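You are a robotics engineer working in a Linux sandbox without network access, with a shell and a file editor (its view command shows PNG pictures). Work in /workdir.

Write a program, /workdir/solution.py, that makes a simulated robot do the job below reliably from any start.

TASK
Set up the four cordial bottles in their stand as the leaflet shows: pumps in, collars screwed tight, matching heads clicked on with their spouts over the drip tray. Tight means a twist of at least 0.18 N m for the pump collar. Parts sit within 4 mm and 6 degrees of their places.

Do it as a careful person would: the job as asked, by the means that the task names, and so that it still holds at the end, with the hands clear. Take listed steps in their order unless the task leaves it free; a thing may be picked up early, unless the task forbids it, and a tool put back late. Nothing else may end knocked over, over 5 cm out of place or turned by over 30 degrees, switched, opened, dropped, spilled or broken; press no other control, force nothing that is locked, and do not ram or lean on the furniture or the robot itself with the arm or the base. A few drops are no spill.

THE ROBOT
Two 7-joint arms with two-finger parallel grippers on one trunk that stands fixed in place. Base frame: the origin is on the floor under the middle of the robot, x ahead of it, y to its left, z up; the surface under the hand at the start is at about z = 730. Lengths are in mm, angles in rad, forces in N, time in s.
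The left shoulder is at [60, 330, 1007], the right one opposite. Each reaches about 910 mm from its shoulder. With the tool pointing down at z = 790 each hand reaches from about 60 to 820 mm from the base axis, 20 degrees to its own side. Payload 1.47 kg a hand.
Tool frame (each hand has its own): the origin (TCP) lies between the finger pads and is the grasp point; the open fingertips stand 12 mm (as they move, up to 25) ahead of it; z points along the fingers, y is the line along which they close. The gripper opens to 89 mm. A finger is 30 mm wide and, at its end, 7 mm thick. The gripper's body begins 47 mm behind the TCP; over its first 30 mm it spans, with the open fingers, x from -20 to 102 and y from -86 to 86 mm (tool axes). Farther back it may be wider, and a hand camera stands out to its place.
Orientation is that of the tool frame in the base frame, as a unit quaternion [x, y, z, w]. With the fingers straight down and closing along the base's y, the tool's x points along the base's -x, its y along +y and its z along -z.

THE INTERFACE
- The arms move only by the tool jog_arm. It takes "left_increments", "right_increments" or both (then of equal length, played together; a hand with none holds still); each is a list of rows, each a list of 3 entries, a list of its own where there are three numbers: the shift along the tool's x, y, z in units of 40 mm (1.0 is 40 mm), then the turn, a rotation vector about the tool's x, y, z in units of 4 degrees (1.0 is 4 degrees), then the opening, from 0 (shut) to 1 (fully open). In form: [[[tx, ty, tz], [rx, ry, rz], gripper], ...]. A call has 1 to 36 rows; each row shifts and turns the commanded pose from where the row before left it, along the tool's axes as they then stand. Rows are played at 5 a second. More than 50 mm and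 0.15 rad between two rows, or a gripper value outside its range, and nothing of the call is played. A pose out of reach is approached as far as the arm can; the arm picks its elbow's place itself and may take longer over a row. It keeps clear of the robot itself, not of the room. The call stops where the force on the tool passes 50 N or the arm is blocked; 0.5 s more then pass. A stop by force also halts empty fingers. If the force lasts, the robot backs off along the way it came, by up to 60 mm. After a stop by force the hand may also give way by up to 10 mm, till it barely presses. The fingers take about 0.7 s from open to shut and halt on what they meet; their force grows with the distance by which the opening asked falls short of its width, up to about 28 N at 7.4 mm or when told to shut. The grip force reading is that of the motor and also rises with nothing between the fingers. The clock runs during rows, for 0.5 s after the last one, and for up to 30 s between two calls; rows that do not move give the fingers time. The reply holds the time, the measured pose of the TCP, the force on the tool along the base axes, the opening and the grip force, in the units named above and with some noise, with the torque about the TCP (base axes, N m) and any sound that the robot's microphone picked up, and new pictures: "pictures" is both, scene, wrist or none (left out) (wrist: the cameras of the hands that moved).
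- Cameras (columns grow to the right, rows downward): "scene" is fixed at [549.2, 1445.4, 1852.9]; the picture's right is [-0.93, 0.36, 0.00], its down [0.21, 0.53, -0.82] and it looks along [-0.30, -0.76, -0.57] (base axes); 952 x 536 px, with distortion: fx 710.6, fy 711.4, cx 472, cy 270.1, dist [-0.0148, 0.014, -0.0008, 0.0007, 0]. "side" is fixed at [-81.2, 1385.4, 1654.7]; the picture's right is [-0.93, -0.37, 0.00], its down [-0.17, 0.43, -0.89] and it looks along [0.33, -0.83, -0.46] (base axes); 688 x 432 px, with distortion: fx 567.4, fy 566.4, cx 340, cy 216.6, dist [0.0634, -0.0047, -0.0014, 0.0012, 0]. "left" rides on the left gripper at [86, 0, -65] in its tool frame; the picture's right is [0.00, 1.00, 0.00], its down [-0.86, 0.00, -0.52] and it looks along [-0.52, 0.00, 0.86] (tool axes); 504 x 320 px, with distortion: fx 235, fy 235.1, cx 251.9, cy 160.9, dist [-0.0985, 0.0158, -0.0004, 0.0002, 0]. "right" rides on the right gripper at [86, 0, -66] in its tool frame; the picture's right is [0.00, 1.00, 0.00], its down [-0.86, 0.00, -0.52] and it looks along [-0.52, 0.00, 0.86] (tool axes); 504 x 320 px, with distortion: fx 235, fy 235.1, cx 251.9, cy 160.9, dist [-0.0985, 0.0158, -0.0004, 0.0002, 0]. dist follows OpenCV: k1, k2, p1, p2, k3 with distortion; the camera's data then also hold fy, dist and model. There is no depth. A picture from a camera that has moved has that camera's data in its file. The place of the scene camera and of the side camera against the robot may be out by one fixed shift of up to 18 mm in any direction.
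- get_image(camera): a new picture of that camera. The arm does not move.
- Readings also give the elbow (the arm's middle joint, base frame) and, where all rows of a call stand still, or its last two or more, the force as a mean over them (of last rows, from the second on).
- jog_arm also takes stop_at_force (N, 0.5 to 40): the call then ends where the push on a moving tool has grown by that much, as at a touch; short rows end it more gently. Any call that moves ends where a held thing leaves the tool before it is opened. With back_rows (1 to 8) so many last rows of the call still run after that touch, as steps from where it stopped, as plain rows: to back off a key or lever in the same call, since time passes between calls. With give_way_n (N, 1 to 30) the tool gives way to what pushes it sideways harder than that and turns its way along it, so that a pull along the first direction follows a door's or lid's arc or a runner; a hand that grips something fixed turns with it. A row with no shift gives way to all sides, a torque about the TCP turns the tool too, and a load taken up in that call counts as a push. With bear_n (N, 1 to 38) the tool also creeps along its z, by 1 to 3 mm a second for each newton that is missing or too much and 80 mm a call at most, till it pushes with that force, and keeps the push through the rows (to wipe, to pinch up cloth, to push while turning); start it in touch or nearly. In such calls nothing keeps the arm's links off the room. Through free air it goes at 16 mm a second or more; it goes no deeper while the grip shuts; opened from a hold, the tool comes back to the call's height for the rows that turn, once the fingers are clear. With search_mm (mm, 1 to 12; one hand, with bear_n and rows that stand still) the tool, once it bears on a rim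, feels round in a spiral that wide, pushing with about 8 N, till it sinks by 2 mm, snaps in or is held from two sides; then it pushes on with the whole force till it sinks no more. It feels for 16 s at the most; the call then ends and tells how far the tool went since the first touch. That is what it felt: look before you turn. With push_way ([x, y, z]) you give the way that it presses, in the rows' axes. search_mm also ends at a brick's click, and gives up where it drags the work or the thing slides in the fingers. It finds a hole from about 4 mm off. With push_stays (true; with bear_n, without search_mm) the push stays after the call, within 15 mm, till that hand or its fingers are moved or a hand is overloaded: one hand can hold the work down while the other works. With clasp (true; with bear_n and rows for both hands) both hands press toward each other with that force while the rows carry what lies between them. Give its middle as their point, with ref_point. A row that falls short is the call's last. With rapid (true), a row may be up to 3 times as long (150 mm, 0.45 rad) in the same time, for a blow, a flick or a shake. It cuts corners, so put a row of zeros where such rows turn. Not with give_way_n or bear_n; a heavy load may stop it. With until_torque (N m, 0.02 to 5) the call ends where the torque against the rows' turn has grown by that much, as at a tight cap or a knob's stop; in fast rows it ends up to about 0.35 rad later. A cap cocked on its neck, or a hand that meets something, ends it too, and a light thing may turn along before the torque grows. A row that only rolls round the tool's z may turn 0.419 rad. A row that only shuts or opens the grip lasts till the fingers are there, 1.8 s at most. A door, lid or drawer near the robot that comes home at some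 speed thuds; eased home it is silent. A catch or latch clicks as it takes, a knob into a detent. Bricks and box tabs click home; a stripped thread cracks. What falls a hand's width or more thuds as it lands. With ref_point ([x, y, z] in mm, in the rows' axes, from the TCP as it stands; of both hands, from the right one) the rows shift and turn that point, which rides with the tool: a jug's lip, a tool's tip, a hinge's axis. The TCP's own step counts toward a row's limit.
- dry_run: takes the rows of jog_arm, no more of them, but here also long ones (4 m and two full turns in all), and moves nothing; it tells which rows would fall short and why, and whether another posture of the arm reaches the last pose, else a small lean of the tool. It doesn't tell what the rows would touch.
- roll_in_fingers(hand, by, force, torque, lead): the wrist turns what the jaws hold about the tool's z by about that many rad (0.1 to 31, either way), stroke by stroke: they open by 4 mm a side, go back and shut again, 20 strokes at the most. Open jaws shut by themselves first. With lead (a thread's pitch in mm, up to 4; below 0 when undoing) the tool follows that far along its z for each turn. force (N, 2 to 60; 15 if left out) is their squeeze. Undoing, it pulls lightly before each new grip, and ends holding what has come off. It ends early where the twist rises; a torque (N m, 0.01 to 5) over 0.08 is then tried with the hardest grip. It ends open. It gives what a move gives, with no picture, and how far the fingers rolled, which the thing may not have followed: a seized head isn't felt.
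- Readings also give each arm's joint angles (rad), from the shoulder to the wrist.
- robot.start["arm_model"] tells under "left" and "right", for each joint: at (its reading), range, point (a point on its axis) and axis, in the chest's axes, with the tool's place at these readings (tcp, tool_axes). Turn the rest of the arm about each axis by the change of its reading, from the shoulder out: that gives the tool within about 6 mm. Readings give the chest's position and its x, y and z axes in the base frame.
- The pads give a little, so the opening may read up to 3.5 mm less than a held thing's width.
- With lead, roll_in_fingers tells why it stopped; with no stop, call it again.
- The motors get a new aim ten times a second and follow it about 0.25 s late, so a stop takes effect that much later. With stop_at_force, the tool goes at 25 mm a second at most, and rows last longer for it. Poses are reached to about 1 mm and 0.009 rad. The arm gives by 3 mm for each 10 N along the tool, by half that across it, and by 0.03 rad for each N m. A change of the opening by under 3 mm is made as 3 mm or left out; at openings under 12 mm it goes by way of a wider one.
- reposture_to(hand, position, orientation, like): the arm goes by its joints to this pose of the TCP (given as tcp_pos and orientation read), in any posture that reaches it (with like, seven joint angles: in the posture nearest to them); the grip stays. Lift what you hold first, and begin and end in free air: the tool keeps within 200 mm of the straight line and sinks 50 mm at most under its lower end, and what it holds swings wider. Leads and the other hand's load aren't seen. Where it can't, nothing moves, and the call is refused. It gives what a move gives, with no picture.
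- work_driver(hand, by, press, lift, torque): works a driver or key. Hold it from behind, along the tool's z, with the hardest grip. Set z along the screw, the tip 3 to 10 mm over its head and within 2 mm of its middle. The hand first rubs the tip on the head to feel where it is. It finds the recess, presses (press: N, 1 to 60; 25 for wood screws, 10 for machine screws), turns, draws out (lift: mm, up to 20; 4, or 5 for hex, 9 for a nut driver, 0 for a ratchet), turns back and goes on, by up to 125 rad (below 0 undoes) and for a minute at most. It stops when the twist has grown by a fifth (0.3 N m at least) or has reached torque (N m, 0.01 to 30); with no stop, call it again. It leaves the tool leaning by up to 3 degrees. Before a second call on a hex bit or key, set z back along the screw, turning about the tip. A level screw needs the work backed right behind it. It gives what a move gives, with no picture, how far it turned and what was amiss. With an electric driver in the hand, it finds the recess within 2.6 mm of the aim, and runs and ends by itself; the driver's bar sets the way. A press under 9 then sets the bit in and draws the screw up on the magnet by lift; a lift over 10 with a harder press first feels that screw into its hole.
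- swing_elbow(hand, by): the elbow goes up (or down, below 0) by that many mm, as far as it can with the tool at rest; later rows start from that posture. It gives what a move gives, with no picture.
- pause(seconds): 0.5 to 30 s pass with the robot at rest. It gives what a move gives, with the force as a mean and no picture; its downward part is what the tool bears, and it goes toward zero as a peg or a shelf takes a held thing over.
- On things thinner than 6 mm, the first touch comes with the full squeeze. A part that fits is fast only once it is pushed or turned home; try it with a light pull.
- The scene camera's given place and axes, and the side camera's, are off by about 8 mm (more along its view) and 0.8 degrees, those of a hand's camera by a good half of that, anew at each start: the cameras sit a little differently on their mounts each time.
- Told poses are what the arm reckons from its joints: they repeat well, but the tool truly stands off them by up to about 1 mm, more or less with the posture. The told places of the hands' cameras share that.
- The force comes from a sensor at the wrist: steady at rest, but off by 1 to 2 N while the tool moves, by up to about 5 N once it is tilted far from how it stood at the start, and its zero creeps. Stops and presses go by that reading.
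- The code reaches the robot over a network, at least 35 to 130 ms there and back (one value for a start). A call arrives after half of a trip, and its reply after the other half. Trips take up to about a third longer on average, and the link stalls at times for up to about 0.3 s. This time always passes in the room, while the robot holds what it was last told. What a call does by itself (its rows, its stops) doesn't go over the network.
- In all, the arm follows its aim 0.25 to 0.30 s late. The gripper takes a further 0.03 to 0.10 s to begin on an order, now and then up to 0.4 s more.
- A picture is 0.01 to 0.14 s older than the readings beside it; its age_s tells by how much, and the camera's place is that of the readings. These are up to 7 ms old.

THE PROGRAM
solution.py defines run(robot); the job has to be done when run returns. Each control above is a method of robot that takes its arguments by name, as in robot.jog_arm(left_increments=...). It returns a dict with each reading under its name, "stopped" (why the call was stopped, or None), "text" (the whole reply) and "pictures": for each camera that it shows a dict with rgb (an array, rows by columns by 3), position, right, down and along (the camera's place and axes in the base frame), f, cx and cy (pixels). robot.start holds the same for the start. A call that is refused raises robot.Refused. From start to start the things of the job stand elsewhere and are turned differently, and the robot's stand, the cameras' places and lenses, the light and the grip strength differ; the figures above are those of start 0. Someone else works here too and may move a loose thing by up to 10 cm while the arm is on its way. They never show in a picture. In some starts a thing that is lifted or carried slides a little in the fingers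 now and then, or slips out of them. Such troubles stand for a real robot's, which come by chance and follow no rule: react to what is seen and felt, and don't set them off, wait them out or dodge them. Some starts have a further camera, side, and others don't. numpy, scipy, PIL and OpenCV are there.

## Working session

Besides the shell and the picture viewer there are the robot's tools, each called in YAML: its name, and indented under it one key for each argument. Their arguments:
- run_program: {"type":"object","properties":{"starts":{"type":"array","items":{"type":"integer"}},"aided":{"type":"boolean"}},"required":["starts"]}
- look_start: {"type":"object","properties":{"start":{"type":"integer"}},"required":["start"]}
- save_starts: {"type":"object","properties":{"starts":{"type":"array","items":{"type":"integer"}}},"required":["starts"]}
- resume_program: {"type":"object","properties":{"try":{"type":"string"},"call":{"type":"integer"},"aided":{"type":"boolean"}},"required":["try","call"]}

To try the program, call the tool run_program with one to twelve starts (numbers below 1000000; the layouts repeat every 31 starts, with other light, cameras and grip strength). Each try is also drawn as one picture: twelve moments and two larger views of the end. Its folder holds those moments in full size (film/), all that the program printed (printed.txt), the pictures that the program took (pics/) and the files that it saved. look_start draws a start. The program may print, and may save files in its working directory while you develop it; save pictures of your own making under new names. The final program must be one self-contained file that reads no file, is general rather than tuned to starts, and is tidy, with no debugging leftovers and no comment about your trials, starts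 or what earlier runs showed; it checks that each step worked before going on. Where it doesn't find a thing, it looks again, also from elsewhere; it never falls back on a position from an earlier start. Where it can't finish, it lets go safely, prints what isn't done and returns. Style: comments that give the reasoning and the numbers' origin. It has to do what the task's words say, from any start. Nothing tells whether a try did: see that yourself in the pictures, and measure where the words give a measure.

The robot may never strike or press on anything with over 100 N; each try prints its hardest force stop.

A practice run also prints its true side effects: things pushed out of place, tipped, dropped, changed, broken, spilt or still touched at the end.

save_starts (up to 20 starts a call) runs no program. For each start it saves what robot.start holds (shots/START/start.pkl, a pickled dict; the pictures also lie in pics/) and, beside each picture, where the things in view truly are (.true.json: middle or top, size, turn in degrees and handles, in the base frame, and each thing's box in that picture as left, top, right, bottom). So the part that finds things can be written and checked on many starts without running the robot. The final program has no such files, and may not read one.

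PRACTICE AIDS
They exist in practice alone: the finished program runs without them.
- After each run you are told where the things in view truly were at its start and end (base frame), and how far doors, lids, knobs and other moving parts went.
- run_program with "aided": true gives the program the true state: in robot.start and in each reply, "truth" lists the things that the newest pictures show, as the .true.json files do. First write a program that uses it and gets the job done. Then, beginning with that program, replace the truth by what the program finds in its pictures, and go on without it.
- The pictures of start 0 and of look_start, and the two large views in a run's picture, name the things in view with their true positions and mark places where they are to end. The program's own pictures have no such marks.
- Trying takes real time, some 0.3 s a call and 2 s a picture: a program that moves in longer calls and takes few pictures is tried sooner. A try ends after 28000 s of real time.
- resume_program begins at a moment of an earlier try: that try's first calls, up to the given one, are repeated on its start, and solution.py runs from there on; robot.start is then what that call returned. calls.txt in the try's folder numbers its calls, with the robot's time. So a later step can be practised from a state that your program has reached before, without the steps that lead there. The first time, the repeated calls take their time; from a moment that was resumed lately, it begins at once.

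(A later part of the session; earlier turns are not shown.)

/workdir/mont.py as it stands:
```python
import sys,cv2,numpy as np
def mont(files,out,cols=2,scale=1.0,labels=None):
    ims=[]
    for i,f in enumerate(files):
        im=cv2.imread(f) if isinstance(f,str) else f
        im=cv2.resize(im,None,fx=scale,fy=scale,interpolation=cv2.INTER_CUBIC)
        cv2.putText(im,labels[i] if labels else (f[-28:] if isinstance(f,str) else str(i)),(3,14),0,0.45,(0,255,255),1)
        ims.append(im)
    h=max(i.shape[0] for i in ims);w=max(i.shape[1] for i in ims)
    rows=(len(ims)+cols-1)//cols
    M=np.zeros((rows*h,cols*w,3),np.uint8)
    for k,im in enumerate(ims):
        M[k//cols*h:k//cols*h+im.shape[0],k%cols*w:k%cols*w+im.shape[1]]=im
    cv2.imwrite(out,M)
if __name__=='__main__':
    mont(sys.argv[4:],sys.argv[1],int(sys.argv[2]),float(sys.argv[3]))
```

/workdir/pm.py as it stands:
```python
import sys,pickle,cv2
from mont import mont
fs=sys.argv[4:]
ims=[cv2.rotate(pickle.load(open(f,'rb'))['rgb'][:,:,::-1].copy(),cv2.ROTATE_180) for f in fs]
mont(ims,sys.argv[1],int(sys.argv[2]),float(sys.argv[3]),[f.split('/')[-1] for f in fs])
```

run_program:
  starts: [4,6,16,17,18,21,22,24,26,28,29,30]
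  aided: true

```text
start 4: the program ran to its end; ended at 27 s after 18 calls; force stops 0; side effects: none; picture: runs/010_start4/film.png
truly, at the start (base frame, mm): bottle stand middle [597.0, 137.0, 758.0], turned -86.0 degrees; cordial bottle middle [589.0, 485.0, 807.0], turned 179.0 degrees; pump middle [689.0, -89.0, 825.0], turned -92.0 degrees; cordial bottle middle [497.0, 478.0, 807.0], turned -48.0 degrees; pump middle [686.0, -151.0, 825.0], turned -92.0 degrees; cordial bottle middle [621.0, 341.0, 807.0], turned 121.0 degrees; pump middle [683.0, -213.0, 825.0], turned -92.0 degrees; cordial bottle middle [483.0, 381.0, 807.0], turned 87.0 degrees; pump middle [681.0, -275.0, 825.0], turned -92.0 degrees; pump collar middle [600.0, -91.0, 745.0], turned 86.0 degrees; pump head middle [428.0, -122.0, 748.0], turned -101.0 degrees; pump collar middle [571.0, -155.0, 745.0], turned -126.0 degrees; pump head middle [492.0, -303.0, 752.0], turned -176.0 degrees; pump collar middle [571.0, -241.0, 745.0], turned 26.0 degrees; pump head middle [471.0, -51.0, 748.0], turned -166.0 degrees; pump collar middle [585.0, -330.0, 743.0], turned 23.0 degrees
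truly, at the end (base frame, mm): bottle stand middle [597.0, 137.0, 758.0], turned -86.0 degrees; cordial bottle middle [589.0, 485.0, 807.0], turned 179.0 degrees; pump middle [689.0, -89.0, 825.0], turned -92.0 degrees; cordial bottle middle [497.0, 478.0, 807.0], turned -48.0 degrees; pump middle [686.0, -151.0, 825.0], turned -92.0 degrees; cordial bottle middle [621.0, 341.0, 807.0], turned 121.0 degrees; pump middle [683.0, -213.0, 825.0], turned -92.0 degrees; cordial bottle middle [483.0, 381.0, 807.0], turned 87.0 degrees; pump middle [681.0, -275.0, 825.0], turned -92.0 degrees; pump collar middle [600.0, -91.0, 745.0], turned 86.0 degrees; pump head middle [428.0, -122.0, 748.0], turned -101.0 degrees; pump collar middle [571.0, -155.0, 745.0], turned -126.0 degrees; pump head middle [492.0, -303.0, 752.0], turned -176.0 degrees; pump collar middle [571.0, -241.0, 745.0], turned 26.0 degrees; pump head middle [471.0, -51.0, 748.0], turned -166.0 degrees; pump collar middle [585.0, -330.0, 743.0], turned 23.0 degrees

start 6: the program ran to its end; ended at 30 s after 18 calls; force stops 0; side effects: none; picture: runs/010_start6/film.png
truly, at the start (base frame, mm): bottle stand middle [521.0, 111.0, 758.0], turned -173.0 degrees; cordial bottle middle [591.0, 417.0, 807.0], turned -134.0 degrees; pump middle [650.0, -137.0, 825.0], turned -90.0 degrees; cordial bottle middle [453.0, 494.0, 807.0], turned -118.0 degrees; pump middle [650.0, -199.0, 825.0], turned -90.0 degrees; cordial bottle middle [576.0, 294.0, 807.0], turned -41.0 degrees; pump middle [650.0, -261.0, 825.0], turned -90.0 degrees; cordial bottle middle [454.0, 405.0, 807.0], turned 95.0 degrees; pump middle [650.0, -323.0, 825.0], turned -90.0 degrees; pump collar middle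 [447.0, -79.0, 743.0], turned -126.0 degrees; pump head middle [515.0, -226.0, 748.0], turned -176.0 degrees; pump collar middle [703.0, -223.0, 743.0], turned -44.0 degrees; pump head middle [514.0, -333.0, 748.0], turned -116.0 degrees; pump collar middle [596.0, -265.0, 745.0], turned -5.0 degrees; pump head middle [452.0, -131.0, 748.0], turned -90.0 degrees; pump collar middle [657.0, -383.0, 743.0], turned -27.0 degrees
truly, at the end (base frame, mm): bottle stand middle [521.0, 111.0, 758.0], turned -173.0 degrees; cordial bottle middle [591.0, 417.0, 807.0], turned -134.0 degrees; pump middle [650.0, -137.0, 825.0], turned -90.0 degrees; cordial bottle middle [453.0, 494.0, 807.0], turned -118.0 degrees; pump middle [650.0, -199.0, 825.0], turned -90.0 degrees; cordial bottle middle [576.0, 294.0, 807.0], turned -41.0 degrees; pump middle [650.0, -261.0, 825.0], turned -90.0 degrees; cordial bottle middle [454.0, 405.0, 807.0], turned 95.0 degrees; pump middle [650.0, -323.0, 825.0], turned -90.0 degrees; pump collar middle [447.0, -79.0, 743.0], turned -126.0 degrees; pump head middle [515.0, -226.0, 748.0], turned -176.0 degrees; pump collar middle [703.0, -223.0, 743.0], turned -44.0 degrees; pump head middle [514.0, -333.0, 748.0], turned -116.0 degrees; pump collar middle [596.0, -265.0, 745.0], turned -5.0 degrees; pump head middle [452.0, -131.0, 748.0], turned -90.0 degrees; pump collar middle [657.0, -383.0, 743.0], turned -27.0 degrees

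start 16: the program ran to its end; ended at 24 s after 18 calls; force stops 0; side effects: none; picture: runs/010_start16/film.png
truly, at the start (base frame, mm): bottle stand middle [430.0, 34.0, 758.0], turned -90.0 degrees; cordial bottle middle [304.0, 433.0, 807.0], turned -113.0 degrees; pump middle [550.0, -187.0, 825.0], turned -90.0 degrees; cordial bottle middle [501.0, 316.0, 807.0], turned 86.0 degrees; pump middle [550.0, -249.0, 825.0], turned -90.0 degrees; cordial bottle middle [462.0, 420.0, 807.0], turned -116.0 degrees; pump middle [550.0, -311.0, 825.0], turned -90.0 degrees; cordial bottle middle [304.0, 264.0, 807.0], turned 131.0 degrees; pump middle [550.0, -373.0, 825.0], turned -90.0 degrees; pump collar middle [601.0, -338.0, 743.0], turned -54.0 degrees; pump head middle [502.0, -327.0, 748.0], turned 3.0 degrees; pump collar middle [385.0, -166.0, 745.0], turned 117.0 degrees; pump head middle [304.0, -423.0, 748.0], turned -11.0 degrees; pump collar middle [450.0, -314.0, 745.0], turned -90.0 degrees; pump head middle [506.0, -162.0, 748.0], turned 178.0 degrees; pump collar middle [522.0, -433.0, 743.0], turned 140.0 degrees
truly, at the end (base frame, mm): bottle stand middle [430.0, 34.0, 758.0], turned -90.0 degrees; cordial bottle middle [304.0, 433.0, 807.0], turned -113.0 degrees; pump middle [550.0, -187.0, 825.0], turned -90.0 degrees; cordial bottle middle [501.0, 316.0, 807.0], turned 86.0 degrees; pump middle [550.0, -249.0, 825.0], turned -90.0 degrees; cordial bottle middle [462.0, 420.0, 807.0], turned -116.0 degrees; pump middle [550.0, -311.0, 825.0], turned -90.0 degrees; cordial bottle middle [304.0, 264.0, 807.0], turned 131.0 degrees; pump middle [550.0, -373.0, 825.0], turned -90.0 degrees; pump collar middle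 [601.0, -338.0, 743.0], turned -54.0 degrees; pump head middle [502.0, -327.0, 748.0], turned 3.0 degrees; pump collar middle [385.0, -166.0, 745.0], turned 117.0 degrees; pump head middle [304.0, -423.0, 748.0], turned -11.0 degrees; pump collar middle [450.0, -314.0, 745.0], turned -90.0 degrees; pump head middle [506.0, -162.0, 748.0], turned 178.0 degrees; pump collar middle [522.0, -433.0, 743.0], turned 140.0 degrees

start 17: the program ran to its end; ended at 29 s after 18 calls; force stops 0; side effects: none; picture: runs/010_start17/film.png
truly, at the start (base frame, mm): bottle stand middle [640.0, 75.0, 758.0], turned -174.0 degrees; cordial bottle middle [664.0, 421.0, 807.0], turned -43.0 degrees; pump middle [752.0, -119.0, 825.0], turned -95.0 degrees; cordial bottle middle [592.0, 503.0, 807.0], turned -11.0 degrees; pump middle [747.0, -180.0, 825.0], turned -95.0 degrees; cordial bottle middle [653.0, 315.0, 807.0], turned -35.0 degrees; pump middle [741.0, -242.0, 825.0], turned -95.0 degrees; cordial bottle middle [507.0, 330.0, 807.0], turned 13.0 degrees; pump middle [735.0, -304.0, 825.0], turned -95.0 degrees; pump collar middle [694.0, -232.0, 745.0], turned -111.0 degrees; pump head middle [550.0, -160.0, 748.0], turned -95.0 degrees; pump collar middle [682.0, -145.0, 745.0], turned 111.0 degrees; pump head middle [505.0, -302.0, 748.0], turned 96.0 degrees; pump collar middle [594.0, -217.0, 745.0], turned -93.0 degrees; pump head middle [510.0, -94.0, 748.0], turned 168.0 degrees; pump collar middle [599.0, -291.0, 745.0], turned 96.0 degrees
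truly, at the end (base frame, mm): bottle stand middle [640.0, 75.0, 758.0], turned -174.0 degrees; cordial bottle middle [664.0, 421.0, 807.0], turned -43.0 degrees; pump middle [752.0, -119.0, 825.0], turned -95.0 degrees; cordial bottle middle [592.0, 503.0, 807.0], turned -11.0 degrees; pump middle [747.0, -180.0, 825.0], turned -95.0 degrees; cordial bottle middle [653.0, 315.0, 807.0], turned -35.0 degrees; pump middle [741.0, -242.0, 825.0], turned -95.0 degrees; cordial bottle middle [507.0, 330.0, 807.0], turned 13.0 degrees; pump middle [735.0, -304.0, 825.0], turned -95.0 degrees; pump collar middle [694.0, -232.0, 745.0], turned -111.0 degrees; pump head middle [550.0, -160.0, 748.0], turned -95.0 degrees; pump collar middle [682.0, -145.0, 745.0], turned 111.0 degrees; pump head middle [505.0, -302.0, 748.0], turned 96.0 degrees; pump collar middle [594.0, -217.0, 745.0], turned -93.0 degrees; pump head middle [510.0, -94.0, 748.0], turned 168.0 degrees; pump collar middle [599.0, -291.0, 745.0], turned 96.0 degrees

start 18: the program ran to its end; ended at 25 s after 18 calls; force stops 0; side effects: none; picture: runs/010_start18/film.png
truly, at the start (base frame, mm): bottle stand middle [516.0, 30.0, 758.0], turned -89.0 degrees; cordial bottle middle [326.0, 305.0, 805.0], turned 52.0 degrees; pump middle [585.0, -217.0, 825.0], turned -92.0 degrees; cordial bottle middle [347.0, 398.0, 807.0], turned 168.0 degrees; pump middle [582.0, -279.0, 825.0], turned -92.0 degrees; cordial bottle middle [533.0, 245.0, 807.0], turned 156.0 degrees; pump middle [580.0, -341.0, 825.0], turned -92.0 degrees; cordial bottle middle [491.0, 331.0, 807.0], turned 18.0 degrees; pump middle [577.0, -403.0, 825.0], turned -92.0 degrees; pump collar middle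 [485.0, -204.0, 745.0], turned -92.0 degrees; pump head middle [344.0, -96.0, 742.0], turned -176.0 degrees; pump collar middle [492.0, -267.0, 745.0], turned -35.0 degrees; pump head middle [319.0, -406.0, 748.0], turned -102.0 degrees; pump collar middle [480.0, -340.0, 745.0], turned -92.0 degrees; pump head middle [388.0, -203.0, 748.0], turned -92.0 degrees; pump collar middle [471.0, -400.0, 745.0], turned -69.0 degrees
truly, at the end (base frame, mm): bottle stand middle [516.0, 30.0, 758.0], turned -89.0 degrees; cordial bottle middle [326.0, 305.0, 805.0], turned 52.0 degrees; pump middle [585.0, -217.0, 825.0], turned -92.0 degrees; cordial bottle middle [347.0, 398.0, 807.0], turned 168.0 degrees; pump middle [582.0, -279.0, 825.0], turned -92.0 degrees; cordial bottle middle [533.0, 245.0, 807.0], turned 156.0 degrees; pump middle [580.0, -341.0, 825.0], turned -92.0 degrees; cordial bottle middle [491.0, 331.0, 807.0], turned 18.0 degrees; pump middle [577.0, -403.0, 825.0], turned -92.0 degrees; pump collar middle [485.0, -204.0, 745.0], turned -92.0 degrees; pump head middle [344.0, -96.0, 742.0], turned -176.0 degrees; pump collar middle [492.0, -267.0, 745.0], turned -35.0 degrees; pump head middle [319.0, -406.0, 748.0], turned -102.0 degrees; pump collar middle [480.0, -340.0, 745.0], turned -92.0 degrees; pump head middle [388.0, -203.0, 748.0], turned -92.0 degrees; pump collar middle [471.0, -400.0, 745.0], turned -69.0 degrees

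start 21: the program ran to its end; ended at 29 s after 18 calls; force stops 0; side effects: none; picture: runs/010_start21/film.png
truly, at the start (base frame, mm): bottle stand middle [641.0, 38.0, 758.0], turned -93.0 degrees; cordial bottle middle [494.0, 126.0, 756.0], turned -106.0 degrees; pump middle [750.0, -187.0, 825.0], turned -90.0 degrees; cordial bottle middle [538.0, 398.0, 807.0], turned 165.0 degrees; pump middle [750.0, -249.0, 825.0], turned -90.0 degrees; cordial bottle middle [583.0, 270.0, 807.0], turned -178.0 degrees; pump middle [750.0, -311.0, 825.0], turned -90.0 degrees; cordial bottle middle [639.0, 359.0, 807.0], turned -151.0 degrees; pump middle [750.0, -373.0, 825.0], turned -90.0 degrees; pump collar middle [653.0, -158.0, 745.0], turned 22.0 degrees; pump head middle [489.0, -225.0, 748.0], turned -99.0 degrees; pump collar middle [674.0, -298.0, 745.0], turned -153.0 degrees; pump head middle [534.0, -394.0, 748.0], turned 44.0 degrees; pump collar middle [477.0, -164.0, 743.0], turned 138.0 degrees; pump head middle [668.0, -230.0, 748.0], turned 65.0 degrees; pump collar middle [629.0, -402.0, 745.0], turned 106.0 degrees
truly, at the end (base frame, mm): bottle stand middle [641.0, 38.0, 758.0], turned -93.0 degrees; cordial bottle middle [494.0, 126.0, 756.0], turned -106.0 degrees; pump middle [750.0, -187.0, 825.0], turned -90.0 degrees; cordial bottle middle [538.0, 398.0, 807.0], turned 165.0 degrees; pump middle [750.0, -249.0, 825.0], turned -90.0 degrees; cordial bottle middle [583.0, 270.0, 807.0], turned -178.0 degrees; pump middle [750.0, -311.0, 825.0], turned -90.0 degrees; cordial bottle middle [639.0, 359.0, 807.0], turned -151.0 degrees; pump middle [750.0, -373.0, 825.0], turned -90.0 degrees; pump collar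 middle [653.0, -158.0, 745.0], turned 22.0 degrees; pump head middle [489.0, -225.0, 748.0], turned -99.0 degrees; pump collar middle [674.0, -298.0, 745.0], turned -153.0 degrees; pump head middle [534.0, -394.0, 748.0], turned 44.0 degrees; pump collar middle [477.0, -164.0, 743.0], turned 138.0 degrees; pump head middle [668.0, -230.0, 748.0], turned 65.0 degrees; pump collar middle [629.0, -402.0, 745.0], turned 106.0 degrees

start 22: the program ran to its end; ended at 28 s after 18 calls; force stops 0; side effects: none; picture: runs/010_start22/film.png
truly, at the start (base frame, mm): bottle stand middle [567.0, 121.0, 758.0], turned -170.0 degrees; cordial bottle middle [638.0, 406.0, 807.0], turned -117.0 degrees; pump middle [700.0, -137.0, 825.0], turned -90.0 degrees; cordial bottle middle [459.0, 471.0, 807.0], turned 29.0 degrees; pump middle [700.0, -199.0, 825.0], turned -90.0 degrees; cordial bottle middle [554.0, 289.0, 807.0], turned -70.0 degrees; pump middle [700.0, -261.0, 825.0], turned -90.0 degrees; cordial bottle middle [464.0, 343.0, 807.0], turned -107.0 degrees; pump middle [700.0, -323.0, 825.0], turned -90.0 degrees; pump collar middle [652.0, -131.0, 745.0], turned 167.0 degrees; pump head middle [502.0, -197.0, 748.0], turned -90.0 degrees; pump collar middle [585.0, -191.0, 745.0], turned 103.0 degrees; pump head middle [559.0, -396.0, 742.0], turned -60.0 degrees; pump collar middle [600.0, -264.0, 745.0], turned -90.0 degrees; pump head middle [548.0, -120.0, 748.0], turned -152.0 degrees; pump collar middle [433.0, -324.0, 744.0], turned -3.0 degrees
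truly, at the end (base frame, mm): bottle stand middle [567.0, 121.0, 758.0], turned -170.0 degrees; cordial bottle middle [638.0, 406.0, 807.0], turned -117.0 degrees; pump middle [700.0, -137.0, 825.0], turned -90.0 degrees; cordial bottle middle [459.0, 471.0, 807.0], turned 29.0 degrees; pump middle [700.0, -199.0, 825.0], turned -90.0 degrees; cordial bottle middle [554.0, 289.0, 807.0], turned -70.0 degrees; pump middle [700.0, -261.0, 825.0], turned -90.0 degrees; cordial bottle middle [464.0, 343.0, 807.0], turned -107.0 degrees; pump middle [700.0, -323.0, 825.0], turned -90.0 degrees; pump collar middle [652.0, -131.0, 745.0], turned 167.0 degrees; pump head middle [502.0, -197.0, 748.0], turned -90.0 degrees; pump collar middle [585.0, -191.0, 745.0], turned 103.0 degrees; pump head middle [559.0, -396.0, 742.0], turned -60.0 degrees; pump collar middle [600.0, -264.0, 745.0], turned -90.0 degrees; pump head middle [548.0, -120.0, 748.0], turned -152.0 degrees; pump collar middle [433.0, -324.0, 744.0], turned -3.0 degrees

start 24: the program ran to its end; ended at 23 s after 18 calls; force stops 0; side effects: none; picture: runs/010_start24/film.png
truly, at the start (base frame, mm): bottle stand middle [438.0, 52.0, 758.0], turned -175.0 degrees; cordial bottle middle [367.0, 400.0, 807.0], turned -92.0 degrees; pump middle [550.0, -187.0, 825.0], turned -90.0 degrees; cordial bottle middle [416.0, 286.0, 807.0], turned -40.0 degrees; pump middle [550.0, -249.0, 825.0], turned -90.0 degrees; cordial bottle middle [500.0, 288.0, 807.0], turned -87.0 degrees; pump middle [550.0, -311.0, 825.0], turned -90.0 degrees; cordial bottle middle [305.0, 214.0, 807.0], turned 39.0 degrees; pump middle [550.0, -373.0, 825.0], turned -90.0 degrees; pump collar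 middle [438.0, -278.0, 745.0], turned 7.0 degrees; pump head middle [366.0, -248.0, 748.0], turned 149.0 degrees; pump collar middle [362.0, -136.0, 744.0], turned 154.0 degrees; pump head middle [296.0, -414.0, 748.0], turned -82.0 degrees; pump collar middle [500.0, -310.0, 745.0], turned -177.0 degrees; pump head middle [286.0, -150.0, 742.0], turned -11.0 degrees; pump collar middle [423.0, -425.0, 744.0], turned -27.0 degrees
truly, at the end (base frame, mm): bottle stand middle [438.0, 52.0, 758.0], turned -175.0 degrees; cordial bottle middle [367.0, 400.0, 807.0], turned -92.0 degrees; pump middle [550.0, -187.0, 825.0], turned -90.0 degrees; cordial bottle middle [416.0, 286.0, 807.0], turned -40.0 degrees; pump middle [550.0, -249.0, 825.0], turned -90.0 degrees; cordial bottle middle [500.0, 288.0, 807.0], turned -87.0 degrees; pump middle [550.0, -311.0, 825.0], turned -90.0 degrees; cordial bottle middle [305.0, 214.0, 807.0], turned 39.0 degrees; pump middle [550.0, -373.0, 825.0], turned -90.0 degrees; pump collar middle [438.0, -278.0, 745.0], turned 7.0 degrees; pump head middle [366.0, -248.0, 748.0], turned 149.0 degrees; pump collar middle [362.0, -136.0, 744.0], turned 154.0 degrees; pump head middle [296.0, -414.0, 748.0], turned -82.0 degrees; pump collar middle [500.0, -310.0, 745.0], turned -177.0 degrees; pump head middle [286.0, -150.0, 742.0], turned -11.0 degrees; pump collar middle [423.0, -425.0, 744.0], turned -27.0 degrees

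start 26: the program ran to its end; ended at 29 s after 18 calls; force stops 0; side effects: none; picture: runs/010_start26/film.png
truly, at the start (base frame, mm): bottle stand middle [441.0, 125.0, 758.0], turned -91.0 degrees; cordial bottle middle [441.0, 544.0, 807.0], turned 108.0 degrees; pump middle [550.0, -87.0, 825.0], turned -90.0 degrees; cordial bottle middle [319.0, 526.0, 807.0], turned 49.0 degrees; pump middle [550.0, -149.0, 825.0], turned -90.0 degrees; cordial bottle middle [458.0, 403.0, 807.0], turned 61.0 degrees; pump middle [550.0, -211.0, 825.0], turned -90.0 degrees; cordial bottle middle [303.0, 339.0, 807.0], turned 17.0 degrees; pump middle [550.0, -273.0, 825.0], turned -90.0 degrees; pump collar middle [283.0, -98.0, 744.0], turned -103.0 degrees; pump head middle [352.0, -147.0, 748.0], turned -90.0 degrees; pump collar middle [439.0, -68.0, 745.0], turned 160.0 degrees; pump head middle [275.0, -291.0, 742.0], turned -169.0 degrees; pump collar middle [476.0, -214.0, 745.0], turned 97.0 degrees; pump head middle [289.0, 14.0, 742.0], turned 107.0 degrees; pump collar middle [484.0, -303.0, 745.0], turned -25.0 degrees
truly, at the end (base frame, mm): bottle stand middle [441.0, 125.0, 758.0], turned -91.0 degrees; cordial bottle middle [441.0, 544.0, 807.0], turned 108.0 degrees; pump middle [550.0, -87.0, 825.0], turned -90.0 degrees; cordial bottle middle [319.0, 526.0, 807.0], turned 49.0 degrees; pump middle [550.0, -149.0, 825.0], turned -90.0 degrees; cordial bottle middle [458.0, 403.0, 807.0], turned 61.0 degrees; pump middle [550.0, -211.0, 825.0], turned -90.0 degrees; cordial bottle middle [303.0, 339.0, 807.0], turned 17.0 degrees; pump middle [550.0, -273.0, 825.0], turned -90.0 degrees; pump collar middle [283.0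, -98.0, 744.0], turned -103.0 degrees; pump head middle [352.0, -147.0, 748.0], turned -90.0 degrees; pump collar middle [439.0, -68.0, 745.0], turned 160.0 degrees; pump head middle [275.0, -291.0, 742.0], turned -169.0 degrees; pump collar middle [476.0, -214.0, 745.0], turned 97.0 degrees; pump head middle [289.0, 14.0, 742.0], turned 107.0 degrees; pump collar middle [484.0, -303.0, 745.0], turned -25.0 degrees

start 28: the program ran to its end; ended at 26 s after 18 calls; force stops 0; side effects: none; picture: runs/010_start28/film.png
truly, at the start (base frame, mm): bottle stand middle [422.0, 5.0, 758.0], turned 17.0 degrees; cordial bottle middle [304.0, 260.0, 807.0], turned -174.0 degrees; pump middle [550.0, -237.0, 825.0], turned -90.0 degrees; cordial bottle middle [420.0, 353.0, 807.0], turned 107.0 degrees; pump middle [550.0, -299.0, 825.0], turned -90.0 degrees; cordial bottle middle [293.0, 344.0, 807.0], turned 78.0 degrees; pump middle [550.0, -361.0, 825.0], turned -90.0 degrees; cordial bottle middle [429.0, 210.0, 807.0], turned -136.0 degrees; pump middle [550.0, -423.0, 825.0], turned -90.0 degrees; pump collar middle [282.0, -280.0, 744.0], turned 82.0 degrees; pump head middle [403.0, -298.0, 748.0], turned -88.0 degrees; pump collar middle [483.0, -310.0, 745.0], turned 59.0 degrees; pump head middle [280.0, -485.0, 742.0], turned 4.0 degrees; pump collar middle [600.0, -373.0, 743.0], turned 163.0 degrees; pump head middle [464.0, -384.0, 748.0], turned -84.0 degrees; pump collar middle [434.0, -459.0, 745.0], turned 23.0 degrees
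truly, at the end (base frame, mm): bottle stand middle [422.0, 5.0, 758.0], turned 17.0 degrees; cordial bottle middle [304.0, 260.0, 807.0], turned -174.0 degrees; pump middle [550.0, -237.0, 825.0], turned -90.0 degrees; cordial bottle middle [420.0, 353.0, 807.0], turned 107.0 degrees; pump middle [550.0, -299.0, 825.0], turned -90.0 degrees; cordial bottle middle [293.0, 344.0, 807.0], turned 78.0 degrees; pump middle [550.0, -361.0, 825.0], turned -90.0 degrees; cordial bottle middle [429.0, 210.0, 807.0], turned -136.0 degrees; pump middle [550.0, -423.0, 825.0], turned -90.0 degrees; pump collar middle [282.0, -280.0, 744.0], turned 82.0 degrees; pump head middle [403.0, -298.0, 748.0], turned -88.0 degrees; pump collar middle [483.0, -310.0, 745.0], turned 59.0 degrees; pump head middle [280.0, -485.0, 742.0], turned 4.0 degrees; pump collar middle [600.0, -373.0, 743.0], turned 163.0 degrees; pump head middle [464.0, -384.0, 748.0], turned -84.0 degrees; pump collar middle [434.0, -459.0, 745.0], turned 23.0 degrees

start 29: the program ran to its end; ended at 29 s after 18 calls; force stops 0; side effects: none; picture: runs/010_start29/film.png
truly, at the start (base frame, mm): bottle stand middle [645.0, 91.0, 758.0], turned -91.0 degrees; cordial bottle middle [625.0, 335.0, 807.0], turned -47.0 degrees; pump middle [700.0, -137.0, 825.0], turned -90.0 degrees; cordial bottle middle [565.0, 435.0, 807.0], turned 30.0 degrees; pump middle [700.0, -199.0, 825.0], turned -90.0 degrees; cordial bottle middle [450.0, 433.0, 807.0], turned -88.0 degrees; pump middle [700.0, -261.0, 825.0], turned -90.0 degrees; cordial bottle middle [491.0, 309.0, 807.0], turned -25.0 degrees; pump middle [700.0, -323.0, 825.0], turned -90.0 degrees; pump collar middle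 [488.0, -133.0, 745.0], turned -151.0 degrees; pump head middle [497.0, -48.0, 742.0], turned -145.0 degrees; pump collar middle [749.0, -231.0, 743.0], turned 9.0 degrees; pump head middle [549.0, -362.0, 748.0], turned 74.0 degrees; pump collar middle [637.0, -306.0, 745.0], turned 34.0 degrees; pump head middle [435.0, -91.0, 742.0], turned -4.0 degrees; pump collar middle [637.0, -374.0, 744.0], turned -99.0 degrees
truly, at the end (base frame, mm): bottle stand middle [645.0, 91.0, 758.0], turned -91.0 degrees; cordial bottle middle [625.0, 335.0, 807.0], turned -47.0 degrees; pump middle [700.0, -137.0, 825.0], turned -90.0 degrees; cordial bottle middle [565.0, 435.0, 807.0], turned 30.0 degrees; pump middle [700.0, -199.0, 825.0], turned -90.0 degrees; cordial bottle middle [450.0, 433.0, 807.0], turned -88.0 degrees; pump middle [700.0, -261.0, 825.0], turned -90.0 degrees; cordial bottle middle [491.0, 309.0, 807.0], turned -25.0 degrees; pump middle [700.0, -323.0, 825.0], turned -90.0 degrees; pump collar middle [488.0, -133.0, 745.0], turned -151.0 degrees; pump head middle [497.0, -48.0, 742.0], turned -145.0 degrees; pump collar middle [749.0, -231.0, 743.0], turned 9.0 degrees; pump head middle [549.0, -362.0, 748.0], turned 74.0 degrees; pump collar middle [637.0, -306.0, 745.0], turned 34.0 degrees; pump head middle [435.0, -91.0, 742.0], turned -4.0 degrees; pump collar middle [637.0, -374.0, 744.0], turned -99.0 degrees

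start 30: the program ran to its end; ended at 28 s after 18 calls; force stops 0; side effects: none; picture: runs/010_start30/film.png
truly, at the start (base frame, mm): bottle stand middle [459.0, -22.0, 758.0], turned 9.0 degrees; cordial bottle middle [523.0, 448.0, 807.0], turned -30.0 degrees; pump middle [600.0, -187.0, 825.0], turned -90.0 degrees; cordial bottle middle [461.0, 261.0, 807.0], turned 26.0 degrees; pump middle [600.0, -249.0, 825.0], turned -90.0 degrees; cordial bottle middle [379.0, 389.0, 807.0], turned -1.0 degrees; pump middle [600.0, -311.0, 825.0], turned -90.0 degrees; cordial bottle middle [350.0, 243.0, 807.0], turned 107.0 degrees; pump middle [600.0, -373.0, 825.0], turned -90.0 degrees; pump collar middle [456.0, -305.0, 745.0], turned 115.0 degrees; pump head middle [383.0, -252.0, 748.0], turned -124.0 degrees; pump collar middle [486.0, -240.0, 745.0], turned -124.0 degrees; pump head middle [402.0, -379.0, 748.0], turned -90.0 degrees; pump collar middle [527.0, -324.0, 745.0], turned 110.0 degrees; pump head middle [358.0, -156.0, 748.0], turned 120.0 degrees; pump collar middle [520.0, -418.0, 745.0], turned -17.0 degrees
truly, at the end (base frame, mm): bottle stand middle [459.0, -22.0, 758.0], turned 9.0 degrees; cordial bottle middle [523.0, 448.0, 807.0], turned -30.0 degrees; pump middle [600.0, -187.0, 825.0], turned -90.0 degrees; cordial bottle middle [461.0, 261.0, 807.0], turned 26.0 degrees; pump middle [600.0, -249.0, 825.0], turned -90.0 degrees; cordial bottle middle [379.0, 389.0, 807.0], turned -1.0 degrees; pump middle [600.0, -311.0, 825.0], turned -90.0 degrees; cordial bottle middle [350.0, 243.0, 807.0], turned 107.0 degrees; pump middle [600.0, -373.0, 825.0], turned -90.0 degrees; pump collar middle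 [456.0, -305.0, 745.0], turned 115.0 degrees; pump head middle [383.0, -252.0, 748.0], turned -124.0 degrees; pump collar middle [486.0, -240.0, 745.0], turned -124.0 degrees; pump head middle [402.0, -379.0, 748.0], turned -90.0 degrees; pump collar middle [527.0, -324.0, 745.0], turned 110.0 degrees; pump head middle [358.0, -156.0, 748.0], turned 120.0 degrees; pump collar middle [520.0, -418.0, 745.0], turned -17.0 degrees
```

```bash
cd /workdir; grep -h REFUSED runs/010*/log.txt | head; python3 pm.py v/a.png 4 0.9 runs/010_start{28,26}/{L1,L2,L3,L4,R1,R2,R3,R4}.pkl
```

```text
(no output)
```

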